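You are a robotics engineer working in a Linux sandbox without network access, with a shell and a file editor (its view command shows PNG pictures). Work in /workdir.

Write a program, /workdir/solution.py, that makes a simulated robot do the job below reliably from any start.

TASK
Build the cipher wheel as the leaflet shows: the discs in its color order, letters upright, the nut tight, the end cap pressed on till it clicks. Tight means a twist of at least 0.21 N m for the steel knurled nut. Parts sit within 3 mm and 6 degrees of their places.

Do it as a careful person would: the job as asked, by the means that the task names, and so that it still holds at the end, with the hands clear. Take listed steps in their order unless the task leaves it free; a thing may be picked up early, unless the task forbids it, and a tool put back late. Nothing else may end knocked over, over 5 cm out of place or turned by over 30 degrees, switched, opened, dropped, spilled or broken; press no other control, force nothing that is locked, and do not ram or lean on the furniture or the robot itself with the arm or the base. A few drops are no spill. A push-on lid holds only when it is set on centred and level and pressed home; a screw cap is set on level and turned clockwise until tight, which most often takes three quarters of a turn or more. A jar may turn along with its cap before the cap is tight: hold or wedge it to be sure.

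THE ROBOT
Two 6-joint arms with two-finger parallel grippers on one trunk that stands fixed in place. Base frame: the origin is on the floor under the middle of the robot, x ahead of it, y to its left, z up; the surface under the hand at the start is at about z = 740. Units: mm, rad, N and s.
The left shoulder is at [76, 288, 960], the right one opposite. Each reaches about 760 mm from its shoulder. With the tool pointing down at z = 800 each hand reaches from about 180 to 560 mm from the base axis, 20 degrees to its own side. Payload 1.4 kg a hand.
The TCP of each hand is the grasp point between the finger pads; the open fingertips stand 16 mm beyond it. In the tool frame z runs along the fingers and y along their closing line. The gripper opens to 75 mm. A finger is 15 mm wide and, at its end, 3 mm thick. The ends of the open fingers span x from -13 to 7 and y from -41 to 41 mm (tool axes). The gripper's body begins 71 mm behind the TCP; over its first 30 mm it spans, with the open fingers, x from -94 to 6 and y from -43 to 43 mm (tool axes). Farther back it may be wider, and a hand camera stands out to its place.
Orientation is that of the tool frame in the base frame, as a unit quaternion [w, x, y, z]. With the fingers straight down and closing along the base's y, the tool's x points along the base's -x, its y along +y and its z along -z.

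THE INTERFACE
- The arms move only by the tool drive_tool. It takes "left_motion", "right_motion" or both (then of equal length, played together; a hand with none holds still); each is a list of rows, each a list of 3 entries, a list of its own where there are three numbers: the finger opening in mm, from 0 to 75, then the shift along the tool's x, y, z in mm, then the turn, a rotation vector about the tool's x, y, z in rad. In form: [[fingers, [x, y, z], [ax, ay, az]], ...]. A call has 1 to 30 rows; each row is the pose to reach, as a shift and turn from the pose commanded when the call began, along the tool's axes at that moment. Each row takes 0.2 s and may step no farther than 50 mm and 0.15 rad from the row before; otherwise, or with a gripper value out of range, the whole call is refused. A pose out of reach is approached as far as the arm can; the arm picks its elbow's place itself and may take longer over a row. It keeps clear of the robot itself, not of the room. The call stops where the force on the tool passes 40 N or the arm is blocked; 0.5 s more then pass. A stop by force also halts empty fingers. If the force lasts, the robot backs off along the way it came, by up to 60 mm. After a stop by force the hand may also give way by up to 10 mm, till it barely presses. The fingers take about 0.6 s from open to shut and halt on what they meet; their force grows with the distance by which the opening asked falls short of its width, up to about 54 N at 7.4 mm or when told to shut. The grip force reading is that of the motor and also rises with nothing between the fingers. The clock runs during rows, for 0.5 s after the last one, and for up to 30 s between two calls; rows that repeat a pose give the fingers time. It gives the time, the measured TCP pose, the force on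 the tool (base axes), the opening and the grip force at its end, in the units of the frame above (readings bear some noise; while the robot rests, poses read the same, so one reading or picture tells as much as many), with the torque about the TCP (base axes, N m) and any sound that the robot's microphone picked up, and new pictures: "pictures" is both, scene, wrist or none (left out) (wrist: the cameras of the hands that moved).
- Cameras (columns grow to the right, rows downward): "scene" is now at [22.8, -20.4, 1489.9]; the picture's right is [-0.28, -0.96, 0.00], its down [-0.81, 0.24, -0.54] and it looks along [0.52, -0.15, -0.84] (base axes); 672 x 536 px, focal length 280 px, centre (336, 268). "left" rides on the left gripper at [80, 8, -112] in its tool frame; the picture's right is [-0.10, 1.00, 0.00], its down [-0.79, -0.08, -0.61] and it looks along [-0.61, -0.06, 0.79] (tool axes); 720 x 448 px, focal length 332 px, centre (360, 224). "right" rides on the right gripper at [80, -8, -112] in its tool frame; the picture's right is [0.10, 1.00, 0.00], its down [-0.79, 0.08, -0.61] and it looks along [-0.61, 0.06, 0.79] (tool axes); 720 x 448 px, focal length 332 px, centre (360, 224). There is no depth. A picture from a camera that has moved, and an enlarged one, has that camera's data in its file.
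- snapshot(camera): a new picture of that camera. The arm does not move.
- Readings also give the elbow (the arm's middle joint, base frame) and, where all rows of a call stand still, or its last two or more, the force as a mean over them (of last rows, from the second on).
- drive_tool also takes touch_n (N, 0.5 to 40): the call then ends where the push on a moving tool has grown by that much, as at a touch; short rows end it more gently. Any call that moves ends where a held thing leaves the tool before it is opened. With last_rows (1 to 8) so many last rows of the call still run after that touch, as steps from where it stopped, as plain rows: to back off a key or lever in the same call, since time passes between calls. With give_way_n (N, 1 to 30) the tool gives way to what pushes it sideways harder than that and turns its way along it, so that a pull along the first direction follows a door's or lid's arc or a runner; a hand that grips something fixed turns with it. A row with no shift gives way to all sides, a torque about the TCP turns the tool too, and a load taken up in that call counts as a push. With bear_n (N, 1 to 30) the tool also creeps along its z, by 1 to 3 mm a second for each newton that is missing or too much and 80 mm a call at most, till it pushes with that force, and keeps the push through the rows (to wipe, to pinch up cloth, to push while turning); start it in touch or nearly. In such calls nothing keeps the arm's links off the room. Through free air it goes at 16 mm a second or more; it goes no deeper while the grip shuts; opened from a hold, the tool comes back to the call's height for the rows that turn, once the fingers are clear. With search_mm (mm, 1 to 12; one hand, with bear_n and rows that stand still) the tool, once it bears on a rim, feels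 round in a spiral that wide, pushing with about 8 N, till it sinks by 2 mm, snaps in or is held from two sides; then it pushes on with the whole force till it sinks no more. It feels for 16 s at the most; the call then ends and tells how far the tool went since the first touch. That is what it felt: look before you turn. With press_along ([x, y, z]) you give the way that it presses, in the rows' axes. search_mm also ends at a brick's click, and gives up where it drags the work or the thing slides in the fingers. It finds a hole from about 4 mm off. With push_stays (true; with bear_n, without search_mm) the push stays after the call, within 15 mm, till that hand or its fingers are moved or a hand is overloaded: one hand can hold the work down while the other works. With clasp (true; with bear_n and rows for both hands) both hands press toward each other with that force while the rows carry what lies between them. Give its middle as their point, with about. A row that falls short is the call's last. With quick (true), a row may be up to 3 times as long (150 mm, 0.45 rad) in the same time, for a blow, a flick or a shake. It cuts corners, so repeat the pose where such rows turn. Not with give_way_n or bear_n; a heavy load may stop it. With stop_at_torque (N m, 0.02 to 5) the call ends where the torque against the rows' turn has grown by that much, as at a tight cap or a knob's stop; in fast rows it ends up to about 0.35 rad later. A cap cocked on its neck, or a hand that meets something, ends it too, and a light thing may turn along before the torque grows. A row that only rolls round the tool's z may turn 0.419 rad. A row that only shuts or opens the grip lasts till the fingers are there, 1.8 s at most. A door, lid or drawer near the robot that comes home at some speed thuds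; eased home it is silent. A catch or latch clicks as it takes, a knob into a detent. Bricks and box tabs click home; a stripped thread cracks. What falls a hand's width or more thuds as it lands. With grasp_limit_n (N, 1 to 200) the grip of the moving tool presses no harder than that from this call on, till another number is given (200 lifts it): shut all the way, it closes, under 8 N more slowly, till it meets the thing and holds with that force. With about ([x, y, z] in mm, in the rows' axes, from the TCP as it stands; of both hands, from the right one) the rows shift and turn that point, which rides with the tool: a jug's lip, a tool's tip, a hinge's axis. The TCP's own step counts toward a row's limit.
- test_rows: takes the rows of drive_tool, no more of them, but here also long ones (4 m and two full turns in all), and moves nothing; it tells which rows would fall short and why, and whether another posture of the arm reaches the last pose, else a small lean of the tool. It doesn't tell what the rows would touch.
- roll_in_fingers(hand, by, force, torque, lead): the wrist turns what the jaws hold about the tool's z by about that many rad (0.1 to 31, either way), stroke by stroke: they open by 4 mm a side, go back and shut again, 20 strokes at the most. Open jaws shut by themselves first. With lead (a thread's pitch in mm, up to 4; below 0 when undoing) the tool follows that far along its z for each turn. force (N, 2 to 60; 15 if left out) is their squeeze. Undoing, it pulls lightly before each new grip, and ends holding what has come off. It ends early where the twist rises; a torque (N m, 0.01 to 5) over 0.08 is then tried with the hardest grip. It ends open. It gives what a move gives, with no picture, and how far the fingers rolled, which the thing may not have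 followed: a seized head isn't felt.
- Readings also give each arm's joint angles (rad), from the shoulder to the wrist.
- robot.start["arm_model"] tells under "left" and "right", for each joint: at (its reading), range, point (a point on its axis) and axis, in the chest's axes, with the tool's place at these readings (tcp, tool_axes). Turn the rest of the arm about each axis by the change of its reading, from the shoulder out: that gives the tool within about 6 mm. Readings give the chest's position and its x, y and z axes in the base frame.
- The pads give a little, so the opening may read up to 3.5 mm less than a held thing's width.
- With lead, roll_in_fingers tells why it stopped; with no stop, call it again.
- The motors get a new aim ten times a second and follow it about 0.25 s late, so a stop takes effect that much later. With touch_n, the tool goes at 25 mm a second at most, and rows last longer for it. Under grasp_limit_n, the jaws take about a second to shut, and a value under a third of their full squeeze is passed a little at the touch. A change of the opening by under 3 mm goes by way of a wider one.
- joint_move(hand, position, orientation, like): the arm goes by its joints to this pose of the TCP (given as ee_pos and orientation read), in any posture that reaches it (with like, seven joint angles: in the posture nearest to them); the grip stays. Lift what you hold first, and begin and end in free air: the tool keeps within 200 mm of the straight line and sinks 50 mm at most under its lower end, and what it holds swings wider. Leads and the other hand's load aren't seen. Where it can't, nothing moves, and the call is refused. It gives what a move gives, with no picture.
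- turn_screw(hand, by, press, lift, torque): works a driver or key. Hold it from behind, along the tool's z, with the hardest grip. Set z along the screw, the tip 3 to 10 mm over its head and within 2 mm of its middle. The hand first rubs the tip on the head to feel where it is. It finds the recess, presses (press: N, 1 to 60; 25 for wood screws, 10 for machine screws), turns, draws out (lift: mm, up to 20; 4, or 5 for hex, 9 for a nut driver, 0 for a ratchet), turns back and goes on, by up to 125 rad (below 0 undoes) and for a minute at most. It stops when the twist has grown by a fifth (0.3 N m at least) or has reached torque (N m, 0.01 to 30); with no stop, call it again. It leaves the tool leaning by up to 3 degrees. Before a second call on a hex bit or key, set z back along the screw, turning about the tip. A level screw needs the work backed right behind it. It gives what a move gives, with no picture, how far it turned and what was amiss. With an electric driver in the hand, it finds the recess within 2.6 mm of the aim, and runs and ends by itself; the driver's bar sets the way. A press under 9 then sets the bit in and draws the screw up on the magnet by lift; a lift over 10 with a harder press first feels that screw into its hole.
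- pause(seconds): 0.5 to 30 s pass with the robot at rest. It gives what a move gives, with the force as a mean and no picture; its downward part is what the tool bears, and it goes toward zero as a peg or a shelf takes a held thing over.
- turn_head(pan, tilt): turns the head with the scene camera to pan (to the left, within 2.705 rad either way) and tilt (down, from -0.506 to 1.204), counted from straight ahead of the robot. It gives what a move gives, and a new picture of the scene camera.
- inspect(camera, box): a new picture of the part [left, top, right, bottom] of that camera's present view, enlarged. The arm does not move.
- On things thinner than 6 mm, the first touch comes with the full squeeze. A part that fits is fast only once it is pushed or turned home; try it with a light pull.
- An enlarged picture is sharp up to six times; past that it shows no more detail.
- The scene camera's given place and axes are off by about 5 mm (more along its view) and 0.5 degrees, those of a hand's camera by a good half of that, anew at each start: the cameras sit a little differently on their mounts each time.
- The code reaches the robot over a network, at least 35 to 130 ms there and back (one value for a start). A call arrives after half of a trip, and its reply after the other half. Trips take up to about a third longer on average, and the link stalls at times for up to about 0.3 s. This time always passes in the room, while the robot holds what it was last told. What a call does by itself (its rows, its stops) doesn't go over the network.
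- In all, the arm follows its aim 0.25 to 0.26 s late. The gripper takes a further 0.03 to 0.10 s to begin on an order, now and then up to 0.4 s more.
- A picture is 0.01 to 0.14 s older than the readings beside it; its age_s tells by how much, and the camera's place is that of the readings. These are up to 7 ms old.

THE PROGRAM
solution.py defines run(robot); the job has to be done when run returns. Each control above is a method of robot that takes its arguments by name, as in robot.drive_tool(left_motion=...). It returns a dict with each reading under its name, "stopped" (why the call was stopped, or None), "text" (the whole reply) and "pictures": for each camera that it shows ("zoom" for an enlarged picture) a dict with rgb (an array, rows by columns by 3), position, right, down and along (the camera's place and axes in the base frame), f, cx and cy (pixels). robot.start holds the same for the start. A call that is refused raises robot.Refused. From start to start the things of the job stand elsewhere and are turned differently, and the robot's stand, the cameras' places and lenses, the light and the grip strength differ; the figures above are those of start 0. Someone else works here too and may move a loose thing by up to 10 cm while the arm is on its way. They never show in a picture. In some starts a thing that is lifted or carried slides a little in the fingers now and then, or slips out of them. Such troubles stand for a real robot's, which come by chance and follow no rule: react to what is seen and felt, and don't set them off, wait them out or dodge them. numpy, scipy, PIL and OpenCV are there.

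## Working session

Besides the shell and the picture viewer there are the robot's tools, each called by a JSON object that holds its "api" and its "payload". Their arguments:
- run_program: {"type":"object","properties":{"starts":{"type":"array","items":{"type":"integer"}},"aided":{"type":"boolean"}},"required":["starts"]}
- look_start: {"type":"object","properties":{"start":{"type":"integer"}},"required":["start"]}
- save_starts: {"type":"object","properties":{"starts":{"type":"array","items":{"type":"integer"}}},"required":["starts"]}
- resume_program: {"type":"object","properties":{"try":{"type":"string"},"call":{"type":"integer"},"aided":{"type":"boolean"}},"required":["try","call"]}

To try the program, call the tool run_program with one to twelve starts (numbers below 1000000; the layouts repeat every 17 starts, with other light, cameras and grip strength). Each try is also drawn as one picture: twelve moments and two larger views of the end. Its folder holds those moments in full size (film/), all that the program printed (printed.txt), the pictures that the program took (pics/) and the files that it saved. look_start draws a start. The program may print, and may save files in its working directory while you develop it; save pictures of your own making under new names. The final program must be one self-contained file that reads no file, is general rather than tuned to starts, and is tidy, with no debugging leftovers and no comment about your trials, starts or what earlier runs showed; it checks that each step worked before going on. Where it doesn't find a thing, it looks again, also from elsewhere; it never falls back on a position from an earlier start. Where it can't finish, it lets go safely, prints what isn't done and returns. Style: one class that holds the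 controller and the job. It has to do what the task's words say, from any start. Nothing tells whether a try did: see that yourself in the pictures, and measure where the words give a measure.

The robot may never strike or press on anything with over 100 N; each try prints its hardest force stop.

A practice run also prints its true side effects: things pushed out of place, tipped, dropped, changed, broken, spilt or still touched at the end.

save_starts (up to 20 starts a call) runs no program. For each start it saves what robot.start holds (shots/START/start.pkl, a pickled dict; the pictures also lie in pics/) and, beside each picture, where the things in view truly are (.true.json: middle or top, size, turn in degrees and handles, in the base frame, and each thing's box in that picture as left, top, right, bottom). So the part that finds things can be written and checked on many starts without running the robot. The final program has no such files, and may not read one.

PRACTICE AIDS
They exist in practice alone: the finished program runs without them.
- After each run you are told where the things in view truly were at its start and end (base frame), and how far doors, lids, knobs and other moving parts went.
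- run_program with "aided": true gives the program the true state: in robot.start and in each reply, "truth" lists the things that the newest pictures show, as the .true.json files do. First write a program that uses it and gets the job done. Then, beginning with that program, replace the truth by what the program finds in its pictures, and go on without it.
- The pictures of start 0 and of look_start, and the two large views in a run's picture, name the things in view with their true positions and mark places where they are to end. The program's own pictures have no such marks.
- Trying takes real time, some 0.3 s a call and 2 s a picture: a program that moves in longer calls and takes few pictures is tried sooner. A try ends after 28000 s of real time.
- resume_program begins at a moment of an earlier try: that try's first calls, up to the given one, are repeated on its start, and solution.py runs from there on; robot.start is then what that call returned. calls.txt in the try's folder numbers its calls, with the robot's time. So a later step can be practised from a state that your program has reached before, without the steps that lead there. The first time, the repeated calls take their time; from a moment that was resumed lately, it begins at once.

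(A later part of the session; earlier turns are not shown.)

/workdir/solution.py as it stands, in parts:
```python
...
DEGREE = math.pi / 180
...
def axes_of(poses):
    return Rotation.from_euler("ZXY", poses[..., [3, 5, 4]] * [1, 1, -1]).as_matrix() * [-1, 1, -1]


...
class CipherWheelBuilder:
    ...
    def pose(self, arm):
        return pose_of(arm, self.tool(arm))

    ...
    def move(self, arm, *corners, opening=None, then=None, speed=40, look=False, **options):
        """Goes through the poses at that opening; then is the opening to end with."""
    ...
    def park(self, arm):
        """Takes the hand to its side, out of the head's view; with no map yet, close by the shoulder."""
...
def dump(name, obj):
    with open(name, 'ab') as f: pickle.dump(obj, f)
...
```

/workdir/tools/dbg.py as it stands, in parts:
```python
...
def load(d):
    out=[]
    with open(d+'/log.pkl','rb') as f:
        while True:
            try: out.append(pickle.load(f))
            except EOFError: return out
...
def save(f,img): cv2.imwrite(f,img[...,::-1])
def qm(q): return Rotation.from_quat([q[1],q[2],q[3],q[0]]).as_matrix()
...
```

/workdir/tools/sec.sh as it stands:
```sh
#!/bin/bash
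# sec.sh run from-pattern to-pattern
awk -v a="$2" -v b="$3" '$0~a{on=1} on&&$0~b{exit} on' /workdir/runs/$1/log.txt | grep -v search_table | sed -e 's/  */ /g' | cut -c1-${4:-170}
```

```bash
cd /workdir && tools/sec.sh 016_start34 "== tighten" "END" 200 | grep -v "fit_held\|locate" | awk 'NR<12 || $1>=213'; for r in 22 24; do echo; tools/sec.sh 016_start$r "== tighten" "add end cap" 200 | grep -v "fit_held\|locate" | awk '/strokes/||/twist_tight/{print;on=/twist/;next} on'; done
```

```text
183 445.0 == tighten
183 445.0 strokes right [ 0. 134.4 -65.6]
184 449.0 drive r 13 [413.2 -58.5 909. ] gap 49.6 F [0.8, 0.5, 0.0] M [0.0, 0.0, -0.02] 
185 451.1 drive r 4 [412.9 -57. 876.8] gap 49.6 F [2.7, 2.0, 0.5] M [0.01, 0.02, -0.02] 
186 452.7 drive r 4 [414.7 -56.6 878. ] gap 49.6 F [0.7, 1.0, 0.6] M [0.01, -0.01, -0.02] 
187 454.6 drive r 6 [414. -57.9 877.5] gap 43.8 F [1.7, 0.8, -0.4] M [-0.04, -0.03, -0.04] 
188 456.2 drive r 1 [415.1 -54.9 877.2] gap 43.8 F [0.7, -1.0, -1.4] M [0.0, -0.02, 0.01] 
189 459.8 drive r 10 {'stop_at_torque': 0.12} [414.1 -56.4 877. ] gap 28.8 F [1.5, 1.1, 0.6] M [-0.1, 0.09, 0.03] 
190 462.5 drive r 10 [415.4 -53.7 877.6] gap 43.6 F [1.8, 0.2, 0.5] M [-0.01, 0.01, 0.02] 
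191 463.9 drive r 1 [415.3 -53.5 878.6] gap 43.6 F [-0.6, -0.4, 0.3] M [0.02, -0.02, -0.03] 
192 467.5 drive r 10 {'stop_at_torque': 0.12} [414.3 -57.1 877.9] gap 29.2 F [2.6, 0.3, 3.6] M [-0.03, -0.04, 0.02] 
213 522.8 drive r 10 {'stop_at_torque': 0.12} [414.5 -57.3 878.3] gap 29.3 F [2.4, 0.1, 2.4] M [-0.1, 0.08, -0.04] 
214 525.6 drive r 10 [415.2 -53.8 877.8] gap 44.1 F [-0.7, -0.8, -0.9] M [-0.04, 0.01, 0.0] 
215 527.0 drive r 1 [414.5 -54.1 878.2] gap 44.1 F [-0.3, 0.5, 0.4] M [0.03, -0.03, -0.02] 
216 531.1 drive r 10 {'stop_at_torque': 0.12} [414.6 -57.4 878.1] gap 28.5 F [2.5, 1.0, 1.5] M [-0.07, 0.07, 0.03] 
217 533.9 drive r 10 [415. -53.7 879.1] gap 43.7 F [1.9, 1.9, -0.1] M [-0.01, 0.02, 0.0] 
218 535.3 drive r 1 [415.5 -54. 878.8] gap 43.7 F [1.2, 2.5, 0.0] M [0.0, 0.01, 0.0] 
219 539.0 drive r 10 {'stop_at_torque': 0.12} [413.8 -57. 877.6] gap 29.3 F [-1.1, 0.5, 0.9] M [-0.12, 0.03, -0.04] stopped in row 10 (right hand): the torque grew by the amount asked; the commanded p
219 539.0 - twist_tight
220 540.4 drive r 3 [415.8 -56.6 879. ] gap 44.4 F [-1.3, -0.9, -1.0] M [-0.02, 0.0, -0.04] 
221 541.8 drive r 1 [415.6 -57. 878.6] gap 28.9 F [-0.6, -0.9, -0.1] M [0.09, -0.08, -0.05] 
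222 543.2 drive r 4 [415.9 -57.5 878.7] gap 28.9 F [-1.9, -2.4, -0.4] M [0.25, -0.14, 0.04] 
223 544.5 drive r 4 [416.2 -57.8 878.7] gap 28.9 F [0.7, -1.8, 0.2] M [0.24, -0.17, 0.09] 
224 545.9 drive r 4 [415.9 -58.3 878.8] gap 28.9 F [1.0, -1.0, 0.8] M [0.03, -0.05, 0.09] 
225 547.3 drive r 4 [415.7 -58.1 878.8] gap 28.9 F [1.0, -0.8, 1.2] M [0.16, -0.08, 0.13] 
226 548.6 drive r 4 [415.7 -58.3 878.6] gap 28.9 F [-1.7, -1.3, 0.1] M [0.05, -0.09, 0.07] 
227 550.0 drive r 4 [415.4 -57.9 878.8] gap 28.9 F [1.6, 0.5, 1.4] M [0.17, -0.11, 0.17] 
228 551.3 drive r 4 [415.6 -57.9 878.8] gap 28.9 F [0.1, -1.1, 1.4] M [0.33, -0.2, 0.13] 
229 552.7 drive r 4 [415.5 -57.7 878.7] gap 28.9 F [-0.7, -1.6, 0.8] M [0.17, -0.14, 0.14] 
230 554.0 drive r 4 [415.5 -57.7 878.8] gap 28.9 F [0.8, -1.5, 1.6] M [0.25, -0.23, 0.16] 
231 555.4 drive r 4 [415.8 -58.7 878.7] gap 28.9 F [2.5, -0.1, 0.9] M [-0.24, 0.14, 0.25] 
232 556.8 drive r 4 [415.8 -58.7 878.4] gap 28.9 F [-2.0, -2.8, -0.1] M [0.29, -0.25, 0.17] 
233 558.1 drive r 4 [416. -59.1 878.5] gap 28.9 F [-1.2, -1.6, 0.1] M [0.2, -0.28, 0.22] 
234 559.5 drive r 4 [415.8 -58.9 878.5] gap 28.9 F [3.1, 0.5, 3.5] M [-0.18, 0.16, 0.22] 
235 560.8 drive r 4 [415.5 -59. 878.4] gap 28.9 F [0.2, -0.5, 0.3] M [-0.21, 0.18, 0.29] 
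236 562.2 drive r 4 [415.3 -58.9 878.5] gap 28.9 F [2.0, 0.5, 1.0] M [-0.09, 0.05, 0.28] 
237 563.5 drive r 4 [415.7 -59.6 878.5] gap 28.9 F [2.5, -0.6, 2.4] M [-0.11, 0.07, 0.36] 
238 564.5 drive r 1 [414.9 -58.2 877.3] gap 44.0 F [1.6, -0.6, -0.5] M [-0.03, -0.02, 0.05] 
239 565.7 drive r 3 [414. -52.4 879.5] gap 44.0 F [1.1, 0.7, 0.4] M [-0.02, 0.0, 0.01] 
239 565.7 == add end cap
239 565.7 plan right cost 1.8 tilt 10 take yaw 50
240 571.1 drive r 18 [371.2 89.2 814.1] gap 39.9 F [1.5, 1.9, 0.3] M [-0.03, 0.0, -0.01] 
241 572.0 drive r 2 [376.4 91.7 809.5] gap 39.9 F [-1.1, -1.4, 0.0] M [-0.03, 0.02, -0.05] 
241 572.0 - grasp right end cap
242 573.2 drive r 2 [376.1 94.3 789.9] gap 39.9 F [-1.6, -1.6, 0.7] M [-0.01, -0.02, -0.01] 
243 575.3 drive r 8 {'touch_n': 4} [376.6 95.2 762. ] gap 39.9 F [-1.3, -1.4, 0.0] M [0.0, -0.02, -0.04] TOUCH row 8 
244 577.1 drive r 2 [375.6 95.1 766.4] gap 14.1 F [0.2, -0.3, 0.5] M [-0.02, -0.02, -0.03] 
245 578.5 drive r 4 [376.2 94.6 794.4] gap 14.1 F [0.3, -0.3, -1.0] M [-0.01, 0.02, 0.0] 
245 578.5 put yaw 45
246 582.1 drive r 10 [410.4 -56.3 925.6] gap 14.1 F [0.9, 0.6, 0.3] M [0.0, 0.01, 0.03] 
246 582.1 - line_up right end cap
246 582.1 OVER est [ -2.7 5.6 162.2] true [ -4. 4. 163.] tilt 0 ERR [ 1.3 1.5 -0.8]
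247 584.1 drive r 3 [413.4 -62. 910.6] gap 14.1 F [1.0, 0.7, 0.5] M [-0.02, -0.03, -0.02] 
247 584.1 OVER est [ 0.5 -0.2 147.3] true [ -1. -1. 148.] tilt 0 ERR [ 1.5 0.8 -0.7]
247 584.1 - lower_in right end cap
248 586.4 drive r 5 {'touch_n': 5} [413.5 -60.5 893.3] gap 14.1 F [-1.3, -0.5, -2.6] M [-0.04, -0.01, 0.0] TOUCH row 5 ['heard: snap']
248 586.4 - press_cap right
248 586.4 - release right
249 587.4 drive r 1 [414. -61. 893.2] gap 30.4 F [-1.8, -1.1, -0.6] M [0.0, 0.04, -0.02] 
250 588.7 drive r 4 [414.3 -61.6 919.5] gap 30.4 F [0.8, -0.2, -0.7] M [0.02, -0.04, 0.0] 
250 588.7 showing 0.54 0.0s
251 595.1 drive r 18 [ 163.5 -432. 959.5] gap 30.4 F [0.8, -0.7, 0.3] M [0.05, 0.05, -0.03] 
252 596.0 drive r 1 [ 158.3 -438.9 950.9] gap 30.4 F [-0.3, -0.3, 0.2] M [-0.03, 0.02, -0.03] 

139 362.8 strokes left [ 0. 59.4 -140.6]
175 457.4 - twist_tight
176 458.8 drive l 3 [389.2 15.8 878.4] gap 43.7 F [0.1, 0.5, 0.4] M [0.0, 0.0, -0.04] 
177 460.5 drive l 1 [389. 16.3 876.7] gap 28.8 F [-2.4, 1.3, -0.3] M [-0.05, -0.22, 0.01] 
178 461.9 drive l 4 [388.6 15.9 876.8] gap 28.8 F [1.2, 0.6, -0.2] M [0.02, 0.31, 0.12] 
179 463.3 drive l 4 [388.8 15.7 877.1] gap 28.8 F [0.9, -2.1, 0.1] M [0.03, -0.04, 0.12] 
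180 464.7 drive l 4 [388.8 15.6 877.1] gap 28.8 F [1.7, -0.9, 0.3] M [0.0, -0.09, 0.18] 
181 466.1 drive l 4 [388.8 15.5 877. ] gap 28.8 F [1.1, -0.5, -0.3] M [-0.08, -0.01, 0.15] 
182 467.4 drive l 4 [388.8 15.5 877.1] gap 28.8 F [1.7, -1.3, 0.1] M [-0.01, 0.04, 0.16] 
183 468.8 drive l 4 [388.9 15.3 877. ] gap 28.8 F [-1.0, 0.0, -0.6] M [-0.12, -0.31, 0.16] 
184 470.2 drive l 4 [389. 15.4 877.1] gap 28.8 F [0.1, -0.8, -0.7] M [0.05, -0.16, 0.21] 
185 471.6 drive l 4 [388.6 15.4 877.3] gap 28.8 F [0.9, 0.0, 0.4] M [-0.08, -0.03, 0.18] 
186 472.9 drive l 4 [388.6 15.5 877.4] gap 28.8 F [1.8, -1.7, 0.7] M [0.04, 0.17, 0.22] 
187 474.3 drive l 4 [388.5 15.2 877.4] gap 28.8 F [1.2, 0.7, 0.2] M [-0.06, 0.06, 0.25] 
188 475.7 drive l 4 [388.5 15.3 877.4] gap 28.8 F [1.9, -1.8, 2.1] M [0.09, 0.3, 0.27] 
189 477.1 drive l 4 [388.8 15.4 877.5] gap 28.8 F [-0.3, -1.9, -0.2] M [-0.06, -0.14, 0.24] 
190 478.4 drive l 4 [388.5 15.4 877.5] gap 28.7 F [2.9, -2.4, 0.7] M [0.15, 0.34, 0.29] 
191 479.8 drive l 4 [388.5 15.3 877.6] gap 28.7 F [1.9, -2.4, 1.1] M [0.11, 0.26, 0.34] 
192 480.8 drive l 1 [388.5 15. 876.4] gap 43.5 F [0.7, -1.0, -0.3] M [-0.03, 0.0, 0.03] 
193 481.6 drive l 1 [388.2 19.4 878.1] gap 43.5 F [0.8, -0.4, -0.3] M [0.0, 0.0, 0.02] 

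201 532.5 strokes left [ 0. 60.7 -139.3]
237 632.7 - twist_tight
238 634.1 drive l 3 [376.1 41.1 877.4] gap 43.9 F [-1.7, 2.2, -1.1] M [0.0, -0.03, -0.03] 
239 635.7 drive l 1 [375.7 41.2 877.1] gap 28.8 F [2.1, -1.9, 1.5] M [0.01, 0.33, 0.04] 
240 637.1 drive l 4 [375.5 40.6 876.8] gap 28.8 F [1.1, -1.9, 0.3] M [0.03, 0.0, 0.11] 
241 638.5 drive l 4 [375.2 40.3 876.5] gap 28.8 F [-0.8, 0.1, 0.4] M [-0.08, -0.3, 0.11] 
242 639.9 drive l 4 [375.5 40.5 876.5] gap 28.8 F [0.1, -0.3, 2.3] M [-0.04, -0.34, 0.16] 
243 641.4 drive l 4 [375.4 40.5 876.4] gap 28.8 F [-0.6, -0.9, 2.5] M [-0.07, -0.36, 0.15] 
244 642.8 drive l 4 [375.1 40.5 876.5] gap 28.8 F [-0.1, 0.1, 1.6] M [-0.03, -0.05, 0.12] 
245 644.2 drive l 4 [375.2 40.3 876.4] gap 28.8 F [-1.4, 1.8, 0.2] M [-0.08, -0.34, 0.15] 
246 645.6 drive l 4 [375. 40.5 876.3] gap 28.8 F [2.1, -0.7, 1.2] M [0.02, 0.05, 0.14] 
247 647.0 drive l 4 [375. 40.3 876.3] gap 28.8 F [-2.3, 2.2, -0.8] M [-0.17, -0.31, 0.18] 
248 648.4 drive l 4 [375. 40.5 876.2] gap 28.8 F [-0.7, 2.3, 0.3] M [-0.2, -0.28, 0.13] 
249 649.9 drive l 4 [375.5 40.8 876.2] gap 28.8 F [-1.3, 1.7, 0.7] M [-0.19, -0.34, 0.13] 
250 651.3 drive l 4 [375.5 40.9 876.3] gap 28.8 F [0.3, -1.3, 0.6] M [-0.1, -0.13, 0.24] 
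251 652.7 drive l 4 [375.4 41. 876.3] gap 28.8 F [0.6, -1.5, 0.6] M [-0.05, -0.08, 0.28] 
252 654.1 drive l 4 [375.4 41. 876.3] gap 28.8 F [0.5, -0.4, 1.4] M [-0.09, -0.14, 0.26] 
253 655.5 drive l 4 [375. 40.7 876.3] gap 28.8 F [2.6, -0.5, -0.1] M [0.06, 0.38, 0.31] 
254 656.9 drive l 4 [376.1 41.2 876.3] gap 28.8 F [-1.4, 1.3, 0.6] M [-0.23, -0.33, 0.07] 
255 658.4 drive l 4 [376.1 41.3 876.4] gap 28.8 F [0.4, -0.7, 1.1] M [0.07, -0.04, 0.34] 
256 659.4 drive l 1 [376.6 40.7 876.1] gap 43.9 F [2.0, -1.0, 0.2] M [-0.05, 0.03, 0.02] 
257 660.2 drive l 1 [378.8 41.5 877.9] gap 43.9 F [1.1, 0.7, 0.2] M [-0.02, 0.03, -0.01] 
```

```bash
cd /workdir && cat > tools/tw.py <<'EOF'
exec(open('/workdir/tools/dbg.py').read())
for run in sys.argv[1:]:
    L=load('runs/'+run); on=False; out=[]; foot=[]
    for n,name,r,kw in L:
        if name!='drive_tool': continue
        h='left' if 'left_motion' in kw else 'right'
        R=qm(r[h+'_orientation']); yaw=np.degrees(math.atan2(-R[1,0],-R[0,0]))
        if 'stop_at_torque' in kw: on=True
        if on and r.get('truth'):
            t={k['name']:k for k in r['truth']}
            foot.append((n,t.get('green iron foot',{}).get('yaw'),t.get('steel knurled nut',{}).get('yaw'),t.get('steel knurled nut',{}).get('centre',[0,0,0])[2]))
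        if on and 'about' in kw and kw[h+'_motion'][-1][0]==0: out.append('%.1f:%.2f'%(yaw,r[h+'_moment'][2]))
    print(run,' '.join(out)); print('  ',foot[:14])
print([k for k in L[-5][2].get('truth') or L[-3][2].get('truth') if 'nut' in k['name']][:1])
EOF
python3 tools/tw.py 016_start22 016_start34 016_start24
```

```text
016_start22 -142.9:0.06 -142.9:0.04 -142.9:0.02 -142.7:0.01 -142.9:0.02 -142.8:0.06 -142.9:0.05 -143.2:0.04 -142.9:0.03 -143.2:0.02 -125.3:-0.05 -87.5:0.12 -89.9:0.12 -92.8:0.18 -95.4:0.15 -98.5:0.16 -100.8:0.16 -103.7:0.21 -106.5:0.18 -109.4:0.22 -112.0:0.25 -115.1:0.27 -117.5:0.24 -120.6:0.29 -123.3:0.34
   [(145, -125.0, -85.0, 867.0), (146, -125.0, -85.0, 867.0), (147, -125.0, -85.0, 867.0), (148, -125.0, 77.0, 866.0), (149, -125.0, 77.0, 866.0), (150, -125.0, 77.0, 866.0), (151, -125.0, -124.0, 865.0), (152, -125.0, -123.0, 865.0), (153, -125.0, -123.0, 865.0), (154, -125.0, 37.0, 865.0), (155, -125.0, 37.0, 865.0), (156, -125.0, 37.0, 865.0), (157, -125.0, -159.0, 864.0), (158, -125.0, -159.0, 864.0)]
016_start34 -64.7:0.03 -64.6:0.02 -64.5:0.04 -64.3:-0.01 -64.0:0.05 -64.6:0.05 -64.5:0.04 -64.1:0.04 -64.2:-0.04 -64.2:0.03 -44.4:-0.04 -8.9:0.04 -11.4:0.09 -14.6:0.09 -17.4:0.13 -20.4:0.07 -23.0:0.17 -25.2:0.13 -28.5:0.14 -31.0:0.16 -34.2:0.25 -36.6:0.17 -39.2:0.22 -42.5:0.22 -45.2:0.29 -47.6:0.28 -50.3:0.36
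   [(189, -37.0, -172.0, 867.0), (190, -37.0, -172.0, 867.0), (191, -37.0, -172.0, 867.0), (192, -37.0, -13.0, 866.0), (193, -37.0, -13.0, 866.0), (194, -37.0, -13.0, 866.0), (195, -37.0, 148.0, 865.0), (196, -37.0, 148.0, 865.0), (197, -37.0, 148.0, 865.0), (198, -37.0, -50.0, 865.0), (199, -37.0, -51.0, 865.0), (200, -37.0, -51.0, 865.0), (201, -37.0, 109.0, 864.0), (202, -37.0, 109.0, 864.0)]
016_start24 -137.0:0.05 -137.2:0.07 -137.1:0.04 -136.6:0.03 -137.1:0.04 -137.0:0.03 -136.7:0.03 -136.8:0.05 -136.7:0.04 -137.1:0.02 -125.6:-0.11 -81.5:0.11 -84.1:0.11 -86.7:0.16 -89.4:0.15 -92.6:0.12 -95.0:0.15 -98.2:0.14 -100.7:0.18 -103.9:0.13 -106.5:0.13 -109.0:0.24 -112.1:0.28 -114.5:0.26 -117.8:0.31 -121.0:0.07 -122.9:0.34
   [(207, -87.0, -122.0, 867.0), (208, -87.0, -122.0, 867.0), (209, -87.0, -122.0, 867.0), (210, -87.0, 39.0, 866.0), (211, -87.0, 39.0, 866.0), (212, -87.0, 39.0, 866.0), (213, -87.0, -158.0, 865.0), (214, -87.0, -158.0, 865.0), (215, -87.0, -158.0, 865.0), (216, -87.0, 2.0, 865.0), (217, -87.0, 2.0, 865.0), (218, -87.0, 2.0, 865.0), (219, -87.0, 163.0, 864.0), (220, -87.0, 163.0, 864.0)]
[{'name': 'steel knurled nut', 'centre': [381.0, 46.0, 860.0], 'size': [30.0, 30.0, 14.0], 'yaw': 26.0, 'tilt': 0, 'foot_top_z': [853.0, 867.0]}]
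```

```bash
cd /workdir && for r in 22 24; do tools/sec.sh 016_start$r "add first post" "== tighten" | grep "== add\|put yaw\|plan \|OVER\|touch_n\|SLID\|showing" | grep -v "'touch_n': 4" | cut -c1-110; echo; done
```

```text
 91 234.8 == add first post
 91 234.8 plan right cost 3.1 tilt 15 take yaw -12
 98 256.8 put yaw 55
 99 267.6 OVER est [ 0.5 -3.5 31.9] true [ 0.1 -2.8 33. ] tilt 2 ERR [ 0.6 -0.6 -1.1]
100 269.5 OVER est [ 1.1 -1.5 23.7] true [ 1.1 -0.8 24. ] tilt 2 ERR [ 0.4 -0.4 -0.3]
101 271.1 OVER est [ 0.4 0.9 22.9] true [ 0.1 1.2 24. ] tilt 2 ERR [ 0.4 -0.1 -1.1]
102 273.5 drive r 5 {'touch_n': 5} [410.9 52.3 847. ] gap 12.9 F [0.2, 0.1, 0.4] M [0.0, 0.02, 0.0] TOUCH row 
104 275.9 showing 0.46 0.0s
104 275.9 == add second post
104 275.9 plan right cost 2.1 tilt 10 take yaw 18
109 286.7 put yaw 53
110 293.3 OVER est [-1.6 0.1 35.4] true [-1.1 0.8 35. ] tilt 1 ERR [-0.4 -0.4 0.4]
111 296.3 OVER est [-0.5 1. 22.3] true [-0.1 1.8 22. ] tilt 1 ERR [-0.6 -0.8 0.3]
112 299.0 OVER est [-0.8 -0.7 21.1] true [-1.1 -0.2 21. ] tilt 1 ERR [ 0.2 -0.2 0.1]
113 302.3 drive r 5 {'touch_n': 5} [365.2 -16. 846.6] gap 12.8 F [-0.9, -0.2, 0.5] M [0.01, 0.01, 0.02] TOUCH 
115 304.7 showing 0.50 0.0s
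115 304.7 == add bridge
115 304.7 plan right cost 3.4 tilt 10 take yaw 102
120 315.6 put yaw 55
121 320.4 OVER est [ -2.4 0.3 159. ] true [ -3. 0. 160.] tilt 1 ERR [ 0.6 0.2 -1. ]
122 322.7 OVER est [ 3.3 -1.8 148.4] true [ 3. -2. 149.] tilt 0 ERR [ 0.2 0.2 -0.6]
123 324.4 OVER est [ 1.4 -0.7 147.2] true [ 1. -1. 148.] tilt 0 ERR [ 0.4 0.3 -0.8]
124 326.1 OVER est [ -0.3 0.3 145.5] true [ -1. 0. 147.] tilt 0 ERR [ 0.7 0.3 -1.5]
125 329.8 drive r 10 {'touch_n': 5} [388.3 18.8 862.5] gap 23.4 F [0.6, 0.7, 0.4] M [0.04, -0.02, 0.0] TOUCH r
127 332.2 showing 0.61 0.0s
127 332.2 == add nut
127 332.2 plan left cost 0.8 tilt 5 take yaw 0
134 349.7 put yaw -20
135 355.3 OVER est [ -1.4 2.5 158.4] true [ -3. 4. 159.] tilt 1 ERR [ 1.6 -1.5 -0.6]
136 357.5 OVER est [ 0.4 -0.2 146. ] true [ -2. 1. 147.] tilt 1 ERR [ 2.5 -1.2 -1. ]
137 360.4 drive l 7 {'touch_n': 5} [385.8 19.6 881.4] gap 27.8 F [-1.1, 0.4, -3.0] M [-0.02, -0.05, 0.02] TOUC
139 362.8 showing 0.50 0.0s

147 387.5 == add first post
147 387.5 plan right cost 4.1 tilt 20 take yaw 17
150 399.5 plan right cost 4.9 tilt 25 take yaw 17
155 409.3 put yaw 90
156 418.4 OVER est [ 4.5 -7.4 30.6] true [ 3.1 -8.9 32. ] tilt 1 ERR [ 0.6 2.2 -1.4]
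157 420.4 OVER est [ 2.1 -4.4 23.8] true [ 1.1 -2.9 27. ] tilt 1 ERR [-0.1 1.6 -3.2]
158 422.4 OVER est [-1.2 0.8 18.5] true [-1.9 0.1 22. ] tilt 3 ERR [ 0.9 1.6 -3.5]
159 424.1 OVER est [-0.7 0.5 22.4] true [-0.9 0.1 26. ] tilt 3 ERR [ 0.2 1.2 -3.6]
160 426.3 drive r 5 {'touch_n': 5} [373.9 82.1 858.5] gap 12.8 F [-1.5, -1.1, -0.4] M [0.0, -0.03, -0.01] TOUC
161 427.5 drive r 3 {'touch_n': 9} [374.3 81.5 847.2] gap 12.8 F [0.2, -0.6, 4.0] M [-0.14, 0.05, -0.03] 
163 430.7 showing 0.40 0.0s
163 430.7 == add second post
163 430.7 plan right cost 3.7 tilt 25 take yaw 17
168 443.4 put yaw 94
169 453.6 OVER est [-3.8 0.3 33.3] true [-4.1 -5.1 35. ] tilt 4 ERR [ 0.2 2.6 -1.7]
170 455.6 OVER est [ 2.1 1.4 22.5] true [ 1.9 -2.1 25. ] tilt 1 ERR [ 0.2 2.9 -2.5]
171 457.1 OVER est [-1.4 -1.3 21.2] true [-1.1 -4.1 23. ] tilt 1 ERR [-0. 2.4 -1.8]
172 458.7 OVER est [ 0.2 0.3 21.7] true [ 0.9 -3.1 24. ] tilt 1 ERR [-0.6 2.9 -2.3]
173 461.2 drive r 5 {'touch_n': 5} [379.6 5. 846.4] gap 13.1 F [0.3, 0.1, 3.4] M [-0.08, 0.13, 0.0] TOUCH row 
175 464.8 showing 0.48 0.0s
175 464.8 == add bridge
175 464.8 plan left cost 3.3 tilt 0 take yaw -8
182 484.9 put yaw -87
183 491.0 OVER est [ -1.8 4.1 157. ] true [ -1. 4. 157.] tilt 1 ERR [-0.8 0.1 0. ]
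184 493.1 OVER est [ 1.4 0.7 146.4] true [ 2. 1. 146.] tilt 1 ERR [-0.6 -0.2 0.4]
185 494.9 OVER est [ -0.1 -0.2 145.2] true [ 0. 0. 146.] tilt 1 ERR [-0.1 -0.2 -0.8]
186 498.7 drive l 10 {'touch_n': 5} [375.4 43.8 860.5] gap 23.1 F [-0.2, -0.2, 1.0] M [0.03, -0.01, 0.01] TOUC
188 501.1 showing 0.71 0.0s
188 501.1 == add nut
188 501.1 plan left cost 2.2 tilt 20 take yaw -20
189 506.8 plan left cost 2.1 tilt 20 take yaw -20
194 515.8 put yaw -79
195 521.7 OVER est [ -1.4 -2.1 160.8] true [ -1. 2. 160.] tilt 0 ERR [-0.4 -4.2 0.8]
196 523.7 OVER est [ -0.7 3. 145.3] true [ 0. 3. 145.] tilt 0 ERR [-0.6 -0. 0.3]
197 525.4 OVER est [ 1.6 1.7 146.7] true [ 2. 1. 146.] tilt 0 ERR [-0.4 0.7 0.7]
198 527.0 OVER est [ 0.3 -0.1 146.1] true [ 1. 0. 146.] tilt 0 ERR [-0.7 -0.1 0.1]
199 530.1 drive l 7 {'touch_n': 5} [375.3 46.4 882.2] gap 28.8 F [-1.4, 1.7, -0.9] M [-0.05, -0.17, -0.04] TOU
201 532.5 showing 0.57 0.0s
```

```bash
cd /workdir && cat src/[a-y]_*.py > solution.py && cat >> solution.py <<'EOF'

import pickle
def run(robot):
    b = CipherWheelBuilder(robot)
    for a in b.arms: b.park(a)
    arm = b.arms[1]
    b.move(arm, np.r_[230, -330, 1000, 0, 0, 0])
    here = b.pose(arm); axes = axes_of(here); out = []
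    def row(p): return [75.0, list(map(float, (p - here)[:3] @ axes)), list(map(float, Rotation.from_matrix(axes.T @ axes_of(p)).as_rotvec()))]
    for tilt in (0, 25):
        for y in (-420, -300, -200, -100, 0, 100):
            for z in (757, 810, 870, 930, 990):
                for yaw in (-50, 0, 50, 100):
                    p = np.r_[380 if y < 50 else 330, y, z, yaw * DEGREE, tilt * DEGREE, 0]; q = p.copy(); q[0] = 20
                    try: t = robot.test_rows(right_motion=[row(p), row(q)])['text']
                    except robot.Refused as e: t = 'REFUSED ' + str(e)
                    out.append((p, t))
    pickle.dump(out, open('probe.pkl', 'wb'))
    print(out[0][1][:600])
EOF
```

```text
(no output)
```

{"api": "run_program", "payload": {"starts": [35], "aided": true}}

```text
start 35: the program ran to its end; ended at 32 s after 244 calls; force stops 0; side effects: none; picture: runs/017_start35/film.png
truly, at the start (base frame, mm): green iron foot middle [358.0, 106.0, 810.0], turned -91.0 degrees; blue cipher disc middle [258.0, -102.0, 746.0], turned 61.0 degrees; yellow cipher disc middle [456.0, 332.0, 746.0], turned -151.0 degrees; red cipher disc middle [231.0, 96.0, 746.0], turned -101.0 degrees; white cipher disc middle [342.0, -38.0, 746.0], turned -135.0 degrees; purple cipher disc middle [444.0, 182.0, 746.0], turned 80.0 degrees; orange cipher disc middle [257.0, -7.0, 746.0], turned -60.0 degrees; teal cipher disc middle [348.0, 241.0, 746.0], turned 52.0 degrees; brass post middle [419.0, -33.0, 799.0], turned 83.0 degrees; brass post middle [413.0, -80.0, 799.0], turned 83.0 degrees; maple bridge middle [233.0, 199.0, 745.0], turned -72.0 degrees; steel knurled nut middle [257.0, 300.0, 747.0], turned -38.0 degrees; white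 end cap middle [242.0, 408.0, 750.0], turned 128.0 degrees; brass thumb nut middle [325.0, 394.0, 747.0], turned 90.0 degrees; post holder middle [416.0, -57.0, 748.0], turned -97.0 degrees; brass thumb nut middle [305.0, 448.0, 747.0], turned 90.0 degrees
truly, at the end (base frame, mm): green iron foot middle [358.0, 106.0, 810.0], turned -91.0 degrees; blue cipher disc middle [258.0, -102.0, 746.0], turned 61.0 degrees; yellow cipher disc middle [456.0, 332.0, 746.0], turned -151.0 degrees; red cipher disc middle [231.0, 96.0, 746.0], turned -101.0 degrees; white cipher disc middle [342.0, -38.0, 746.0], turned -135.0 degrees; purple cipher disc middle [444.0, 182.0, 746.0], turned 80.0 degrees; orange cipher disc middle [257.0, -7.0, 746.0], turned -60.0 degrees; teal cipher disc middle [348.0, 241.0, 746.0], turned 52.0 degrees; brass post middle [419.0, -33.0, 799.0], turned 83.0 degrees; brass post middle [413.0, -80.0, 799.0], turned 83.0 degrees; maple bridge middle [233.0, 199.0, 745.0], turned -72.0 degrees; steel knurled nut middle [257.0, 300.0, 747.0], turned -38.0 degrees; white end cap middle [242.0, 408.0, 750.0], turned 128.0 degrees; cipher leaflet middle [359.0, -385.0, 873.0], turned -93.0 degrees; brass thumb nut middle [305.0, 448.0, 747.0], turned 90.0 degrees; brass thumb nut middle [325.0, 394.0, 747.0], turned 90.0 degrees
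right hand would fall short: row 2 (row 2: the arm would meet the robot's body; short by 166.0 mm and 0.0 rad; no clear posture reaches the last pose from here)
```

```bash
cd /workdir && cat > tools/body.py <<'EOF'
exec(open('/workdir/tools/dbg.py').read())
import re,collections
out=pickle.load(open('runs/017_start35/probe.pkl','rb'))
T=collections.defaultdict(list); kinds=collections.Counter(); data=[]
for p,t in out:
    m=re.search(r"row 2: ([^;]*); short by ([\d.]+) mm and ([\d.]+)",t); r1='row 1:' in t
    if r1 or not m: s='   -' 
    else:
        kinds[m[1]]+=1; s='%3d%s'%(20+float(m[2]),'b' if 'body' in m[1] else '?')
        if 'body' in m[1]: data.append(np.r_[20+float(m[2]),p[1:]])
    T[(round(p[4]/DEGREE),int(p[1]))].append(s)
print(kinds)
for k,v in T.items(): print('%2d %4d'%k,' | '.join(' '.join(v[i:i+4]) for i in range(0,20,4)))
np.save('dev/body.npy',np.array(data))
EOF
python3 tools/body.py
```

```text
Counter({"the arm would meet the robot's body": 170, 'joint 6 at its end (1 is at the shoulder)': 15, 'joint 4 at its end (1 is at the shoulder)': 15})
 0 -420 186b 172b 217b 301? | 171b 172b 214b 301? | 169b 172b 200b 300? |    -  31b 121b 292? |    -    - 116? 292?
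 0 -300 215b 207b 218b 245b | 214b 225b 215b 238b | 200b 225b 200b 207b | 165b 180b 169b 187b | 157? 137? 158? 189?
 0 -200 217b 196b 218b 246b | 215b 173b 215b 239b | 201b 173b 201b 209b | 140b 120b 121b  71b | 134?  97b    -    -
 0 -100 217b 173b 218b 246b | 215b 173b 215b 239b | 202b 173b 202b 209b |  98?    -    -  54b |  98?    -    -  54b
 0    0 218b 173b 220b 246b | 217b 173b 217b 241b | 203b 175b 203b 210b | 137?  88b    -  51b |    -    -    -    -
 0  100 217b 176b 219b 245b | 217b 173b 218b 240b | 203b 173b    - 208b | 177?    -    -    - |    -    -    -    -
25 -420 273b 309b 234b    - | 220b 193b 231b    - | 230b 166b 196b    - | 207b 114b 144?    - |    -  92? 185?    -
25 -300 273b 309b 257b 239b | 230b 249b 231b 223b | 196b 272b 197b 207b | 181b 257b 188b 184b | 151? 137b 151? 257?
25 -200 274b 311b 258b 239b | 230b 239b 232b 223b | 197b 168b 213b 207b | 134? 135b 199b  86b | 184? 108?    -    -
25 -100 274b 311b 258b 241b | 231b 196b 232b 225b | 199b 168b 199b 209b | 179?  54b    -    - | 199?  54b    -    -
25    0 275b 311b 259b 241b | 232b 196b 234b 225b | 224? 169b 200b 209b | 224? 129b  52b  51b |    - 129b  52b  51b
25  100 276b 312b 259b 240b | 266? 196b 235b 225b |    - 168b 199b 208b |    -  36b  77b    - |    -  73?  77b    -
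```

```bash
cd /workdir && python3 - <<'EOF'
exec(open('/workdir/tools/dbg.py').read())
last=None
for n,name,r,kw in load('runs/016_start24'):
    for t in r.get('truth') or []:
        if 'cipher leaflet' in t['name'] and t['centre']!=last: print(n,t); last=t['centre']
EOF
tools/sec.sh 016_start24 "get_ready" "add yellow" 130 | grep -v "fit_held\|locate\|OVER" | head -90
```

```text
0 {'name': 'cipher leaflet', 'centre': [414.0, -481.0, 873.0], 'size': [420.0, 193.0, 265.0], 'yaw': -91.0, 'tilt': 0, 'foot_top_z': [740.0, 1005.0]}
45 {'name': 'cipher leaflet', 'centre': [408.0, -494.0, 873.0], 'size': [420.0, 193.0, 265.0], 'yaw': -90.0, 'tilt': 0, 'foot_top_z': [740.0, 1005.0]}
57 {'name': 'cipher leaflet', 'centre': [407.0, -494.0, 873.0], 'size': [420.0, 193.0, 265.0], 'yaw': -89.0, 'tilt': 0, 'foot_top_z': [740.0, 1005.0]}
 6 9.5 == get_ready
 6 9.5 - calibrate left
 7 22.7 drive l 16 [419.3 49.9 917.2] gap 75.0 F [-2.6, 2.1, -0.9] M [0.04, -0.03, 0.01] 
 7 22.7 fit_fingertips q 0.88 [ 1. -0.7 4.2] 0.2s
 7 22.7 lean [ 4.3 0.6 -1.8] shift [ 3.2 34.4 5.2]
 7 22.7 - calibrate right
 8 28.5 drive l 16 [158.8 440.1 951.1] gap 75.0 F [-1.0, -1.7, 0.3] M [-0.01, -0.01, -0.01] 
 9 33.1 drive r 18 [401.5 -45.7 918.7] gap 75.0 F [0.4, 0.7, -0.5] M [0.02, -0.02, 0.02] 
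 9 33.1 fit_fingertips q 0.90 [-1.7 0.9 0.9] 0.2s
 9 33.1 lean [-1.8 0.6 0.2] shift [ 0.3 32.3 -0.8]
 9 33.1 site [380. 80. 740.] from [472.1 7.9 740. ] ['bridge', 'teal disc']
 9 33.1 == relay bridge
 9 33.1 plan right cost 0.0 tilt 0 take yaw 38
 10 38.3 drive r 9 [349.1 -8.1 803.7] gap 45.0 F [0.1, 0.7, -0.3] M [0.04, 0.0, 0.04] 
 10 38.3 plan left cost 1.1 tilt 0 take yaw 37
 11 44.3 drive r 18 [ 186.2 -455.7 976.8] gap 45.0 F [-0.3, 1.0, -0.2] M [0.03, -0.01, -0.05] 
 12 46.5 drive r 8 [ 156.6 -438.7 950.4] gap 45.0 F [0.5, 0.8, 0.3] M [0.02, 0.06, 0.01] 
 13 50.9 drive l 18 [352.7 79.4 867.5] gap 45.0 F [1.1, 0.8, 0.4] M [0.0, -0.01, 0.0] 
 14 52.3 drive l 4 [339.6 20.5 800.5] gap 45.0 F [-1.7, 0.8, 0.5] M [0.0, 0.02, -0.02] 
 14 52.3 - grasp left bridge
 15 53.8 drive l 2 [348.9 14.9 776.4] gap 45.0 F [-0.5, -0.5, 0.7] M [-0.02, 0.0, -0.05] 
 16 55.5 drive l 6 {'touch_n': 4} [348.4 14.6 760.8] gap 45.0 F [0.6, -0.7, 1.4] M [0.0, 0.04, -0.02] TOUCH row 5 
 17 57.2 drive l 2 [349.7 14.3 762.9] gap 23.2 F [0.2, -0.4, -0.5] M [0.04, 0.0, 0.0] 
 18 58.7 drive l 4 [349.5 14.1 789.3] gap 23.2 F [-0.7, -1.2, -1.0] M [-0.03, -0.02, -0.01] 
 18 58.7 - put_down left
 18 58.7 put yaw -8
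 19 63.2 drive l 10 [356.4 258.4 793.3] gap 23.2 F [0.8, 0.7, 0.6] M [0.0, 0.03, 0.01] 
 20 65.6 drive l 9 {'touch_n': 4} [355.6 257.3 757.9] gap 23.2 F [-0.3, 0.3, 0.9] M [0.01, -0.01, 0.01] TOUCH row 9 
 20 65.6 - release left
 21 66.6 drive l 1 [355.7 257.1 758. ] gap 39.6 F [0.3, 0.1, -0.4] M [0.03, -0.02, 0.02] 
 22 68.0 drive l 4 [356. 257.3 799.2] gap 39.6 F [-1.1, 0.6, -0.2] M [0.02, 0.0, 0.01] 
 22 68.0 == relay teal disc
 22 68.0 plan left cost 0.1 tilt 0 take yaw -40
 23 72.4 drive l 11 [412. 85.8 805.8] gap 66.2 F [-0.9, 0.4, -0.6] M [-0.04, 0.02, 0.01] 
 23 72.4 plan left cost 0.2 tilt 0 take yaw -70
 24 76.4 drive l 10 [413.4 116.6 804. ] gap 66.2 F [1.0, -0.5, 0.0] M [0.0, 0.01, 0.02] 
 24 76.4 - grasp left teal disc
 25 77.7 drive l 2 [414. 116.5 777.9] gap 66.2 F [0.5, 0.0, 0.4] M [-0.01, 0.0, 0.0] 
 26 79.6 drive l 6 {'touch_n': 4} [413.8 116.7 755.7] gap 66.1 F [1.5, -0.4, 1.3] M [-0.03, 0.03, 0.02] TOUCH row 6 
 27 81.6 drive l 2 [414.1 115.9 758.7] gap 46.0 F [0.0, -0.7, -0.6] M [0.01, -0.04, 0.01] 
 28 83.0 drive l 4 [412.6 116.1 785.6] gap 46.0 F [0.2, -0.3, -0.9] M [-0.01, -0.02, 0.0] 
 28 83.0 - put_down left
 28 83.0 put yaw -36
 29 87.1 drive l 10 [473.6 96.3 789.5] gap 46.0 F [-1.7, 1.0, -0.5] M [-0.06, -0.02, 0.02] 
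 30 89.6 drive l 10 {'touch_n': 4} [474.6 97.4 759.2] gap 46.0 F [-1.1, 0.9, 0.3] M [-0.01, 0.01, -0.05] TOUCH row 9 
 30 89.6 - release left
 31 90.4 drive l 1 [474.7 97.4 759.1] gap 63.1 F [1.0, -0.2, 0.4] M [0.0, 0.0, 0.02] 
 32 91.8 drive l 4 [475.7 97. 801.7] gap 63.1 F [2.8, -1.9, -0.5] M [-0.01, 0.03, 0.03] 
 32 91.8 plan right cost 1.4 tilt 10 take yaw 41
 33 96.3 drive l 16 [157.6 438.2 952.6] gap 63.1 F [1.1, -0.1, -1.0] M [-0.01, -0.01, 0.02] 
 34 103.3 drive r 18 [443.4 -47. 895.8] gap 50.2 F [-2.4, -2.0, -0.4] M [0.0, -0.01, -0.06] 
 35 104.6 drive r 3 [469.5 -27.7 861.6] gap 50.2 F [-2.2, -0.6, -0.4] M [-0.01, 0.0, 0.01] 
 35 104.6 - grasp right foot
 36 106.1 drive r 1 [468.6 -25.3 862.8] gap 50.2 F [-2.1, -3.2, -0.2] M [0.02, -0.02, -0.01] 
 37 107.5 drive r 4 {'touch_n': 4} [468. -25.2 844.9] gap 50.2 F [0.0, -0.3, 0.7] M [0.01, -0.01, 0.01] 
 38 109.4 drive r 2 [469.2 -24.6 842.4] gap 7.4 F [-1.8, -1.5, 0.0] M [0.02, -0.17, -0.05] 
 39 111.0 drive r 5 [467.7 -26.8 875.8] gap 7.4 F [-2.2, -0.6, -13.1] M [0.01, 0.01, -0.05] 
 39 111.0 - put_down right
 39 111.0 put yaw 42
 40 113.6 drive r 9 [374.2 45.4 872.6] gap 7.4 F [2.2, 1.5, -12.5] M [-0.04, 0.02, 0.01] 
 41 115.9 drive r 9 {'touch_n': 10} [374.5 46.1 843.3] gap 7.4 F [-1.0, -1.1, -1.8] M [0.06, 0.05, -0.01] TOUCH row 8 
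 41 115.9 - release right
 42 117.5 drive r 1 [374.1 46.4 843.3] gap 23.8 F [0.0, -0.3, 0.3] M [0.0, -0.01, 0.0] 
 43 118.7 drive r 3 [374.2 45.8 862.6] gap 23.8 F [-0.1, -0.5, -0.3] M [0.0, 0.0, -0.01] 
 43 118.7 == add blue disc
 43 118.7 plan right cost 4.0 tilt 25 take yaw -90
 44 126.5 drive r 18 [477.3 -88.3 870.7] gap 66.1 F [0.7, 0.7, 1.4] M [-0.03, 0.02, 0.04] 
 45 128.4 drive r 6 [ 460.8 -230.9 807.7] gap 66.1 F [1.6, -0.3, -1.1] M [0.03, 0.0, 0.02] 
 45 128.4 plan right cost 0.8 tilt 10 take yaw 10
 46 135.6 drive r 19 [ 457.8 -209.5 805.7] gap 66.1 F [-1.4, 0.2, 0.8] M [-0.01, 0.01, -0.02] 
 46 135.6 - grasp right blue disc
 47 137.0 drive r 2 [ 457.6 -208.8 778.4] gap 66.1 F [-2.0, 0.2, 0.3] M [-0.01, -0.01, -0.02] 
 48 138.9 drive r 6 {'touch_n': 4} [ 458.5 -209.4 757.1] gap 66.1 F [-0.1, 0.8, 1.3] M [-0.04, 0.0, -0.01] TOUCH row 6 
 49 141.1 drive r 2 [ 458. -208. 759.2] gap 46.7 F [-0.6, -0.1, 0.3] M [-0.01, -0.01, -0.02] 
 50 142.5 drive r 4 [ 457.3 -208.1 787.1] gap 46.7 F [-0.2, -0.1, -0.3] M [0.0, -0.02, 0.01] 
 50 142.5 put yaw 28
 51 149.1 drive r 13 [375.9 45.5 917.1] gap 46.7 F [0.9, 0.5, -0.1] M [0.01, -0.02, -0.01] 
 51 149.1 - line_up right blue disc
 52 151.0 drive r 3 [372.4 46.7 909.2] gap 46.7 F [-0.7, 0.4, 1.1] M [-0.02, 0.01, -0.02] 
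 52 151.0 - lower_in right blue disc
 53 154.3 drive r 17 {'touch_n': 5} [372.2 47.3 870.4] gap 46.7 F [-0.7, -0.1, 0.3] M [0.03, 0.02, -0.03] TOUCH row 10 
 54 156.7 drive r 9 {'touch_n': 9} [372.3 47.4 830. ] gap 46.7 F [-0.2, 0.8, 0.5] M [-0.02, 0.01, 0.02] 
 54 156.7 - release right
 55 157.7 drive r 1 [372.3 47.2 829.6] gap 62.4 F [0.1, -0.1, 1.0] M [-0.01, 0.0, -0.01] 
 56 159.2 drive r 4 [372.2 47.6 872.6] gap 62.4 F [0.4, 0.5, -0.5] M [-0.01, -0.01, 0.03] 
 56 159.2 showing 0.68 0.0s
```

```bash
cd /workdir && python3 - <<'EOF'
exec(open('/workdir/tools/dbg.py').read())
for run in ('016_start24','016_start35','016_start34','016_start22'):
    last={}
    for n,name,r,kw in load('runs/'+run):
        for t in r.get('truth') or []:
            k=t['name']
            if 'post' in k and 'holder' not in k or 'thumb' in k or 'stamp' in k or 'letter' in k: continue
            if k in last and t['foot_top_z'][0]<742 and last[k]['foot_top_z'][0]<742 and np.linalg.norm(np.subtract(t['centre'],last[k]['centre']))>12: print(run,n,k,last[k]['centre'],last[k]['yaw'],'->',t['centre'],t['yaw'])
            last[k]=t
EOF
grep -h " lean \[.*shift" runs/01[46]*/log.txt | cut -c10-
```

```text
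016_start24 7 green iron foot [472.0, 4.0, 810.0] -88.0 -> [474.0, -27.0, 810.0] -88.0
     lean [0.6 1.8 2.8] shift [ 2.3  7.3 -0.8]
     lean [-4.  -0.4 -3.7] shift [ 3.2 31.4 27.9]
     lean [-1.9  0.6  1.3] shift [-3.7 -2.  -0.1]
     lean [-1.6  0.3  1.7] shift [-2.6 -5.5  1.4]
     lean [ 0.1 -1.7  0.6] shift [ -0.2 -10.5   0.3]
     lean [-0.2  0.1 -0.7] shift [ 0.1 -8.6 -1.8]
     lean [ 3.8  3.6 -0.3] shift [14.3  5.   4.6]
     lean [ 0.2 -3.1 -2. ] shift [ 3.4 -6.2  4.1]
     lean [0.7 1.8 2.7] shift [ 1.3  7.2 -0.7]
     lean [ 1.5 -0.2 -2.2] shift [-0.7  7.7 -2.7]
     lean [ 4.3  0.6 -1.8] shift [ 3.2 34.4  5.2]
     lean [-1.8  0.6  0.2] shift [ 0.3 32.3 -0.8]
     lean [-0.  -1.7  0.4] shift [ -1.2 -11.5   0.3]
     lean [-0.1  0.1 -0.7] shift [ 0.1 -8.8 -1.7]
     lean [ 3.7  3.5 -0.2] shift [14.   4.6  5.1]
     lean [ 1.8 -0.1 -2. ] shift [ 2.9  6.1 -2.5]Traceback (most recent call last):
  File "<stdin>", line 8, in <module>
KeyError: 'foot_top_z'
```

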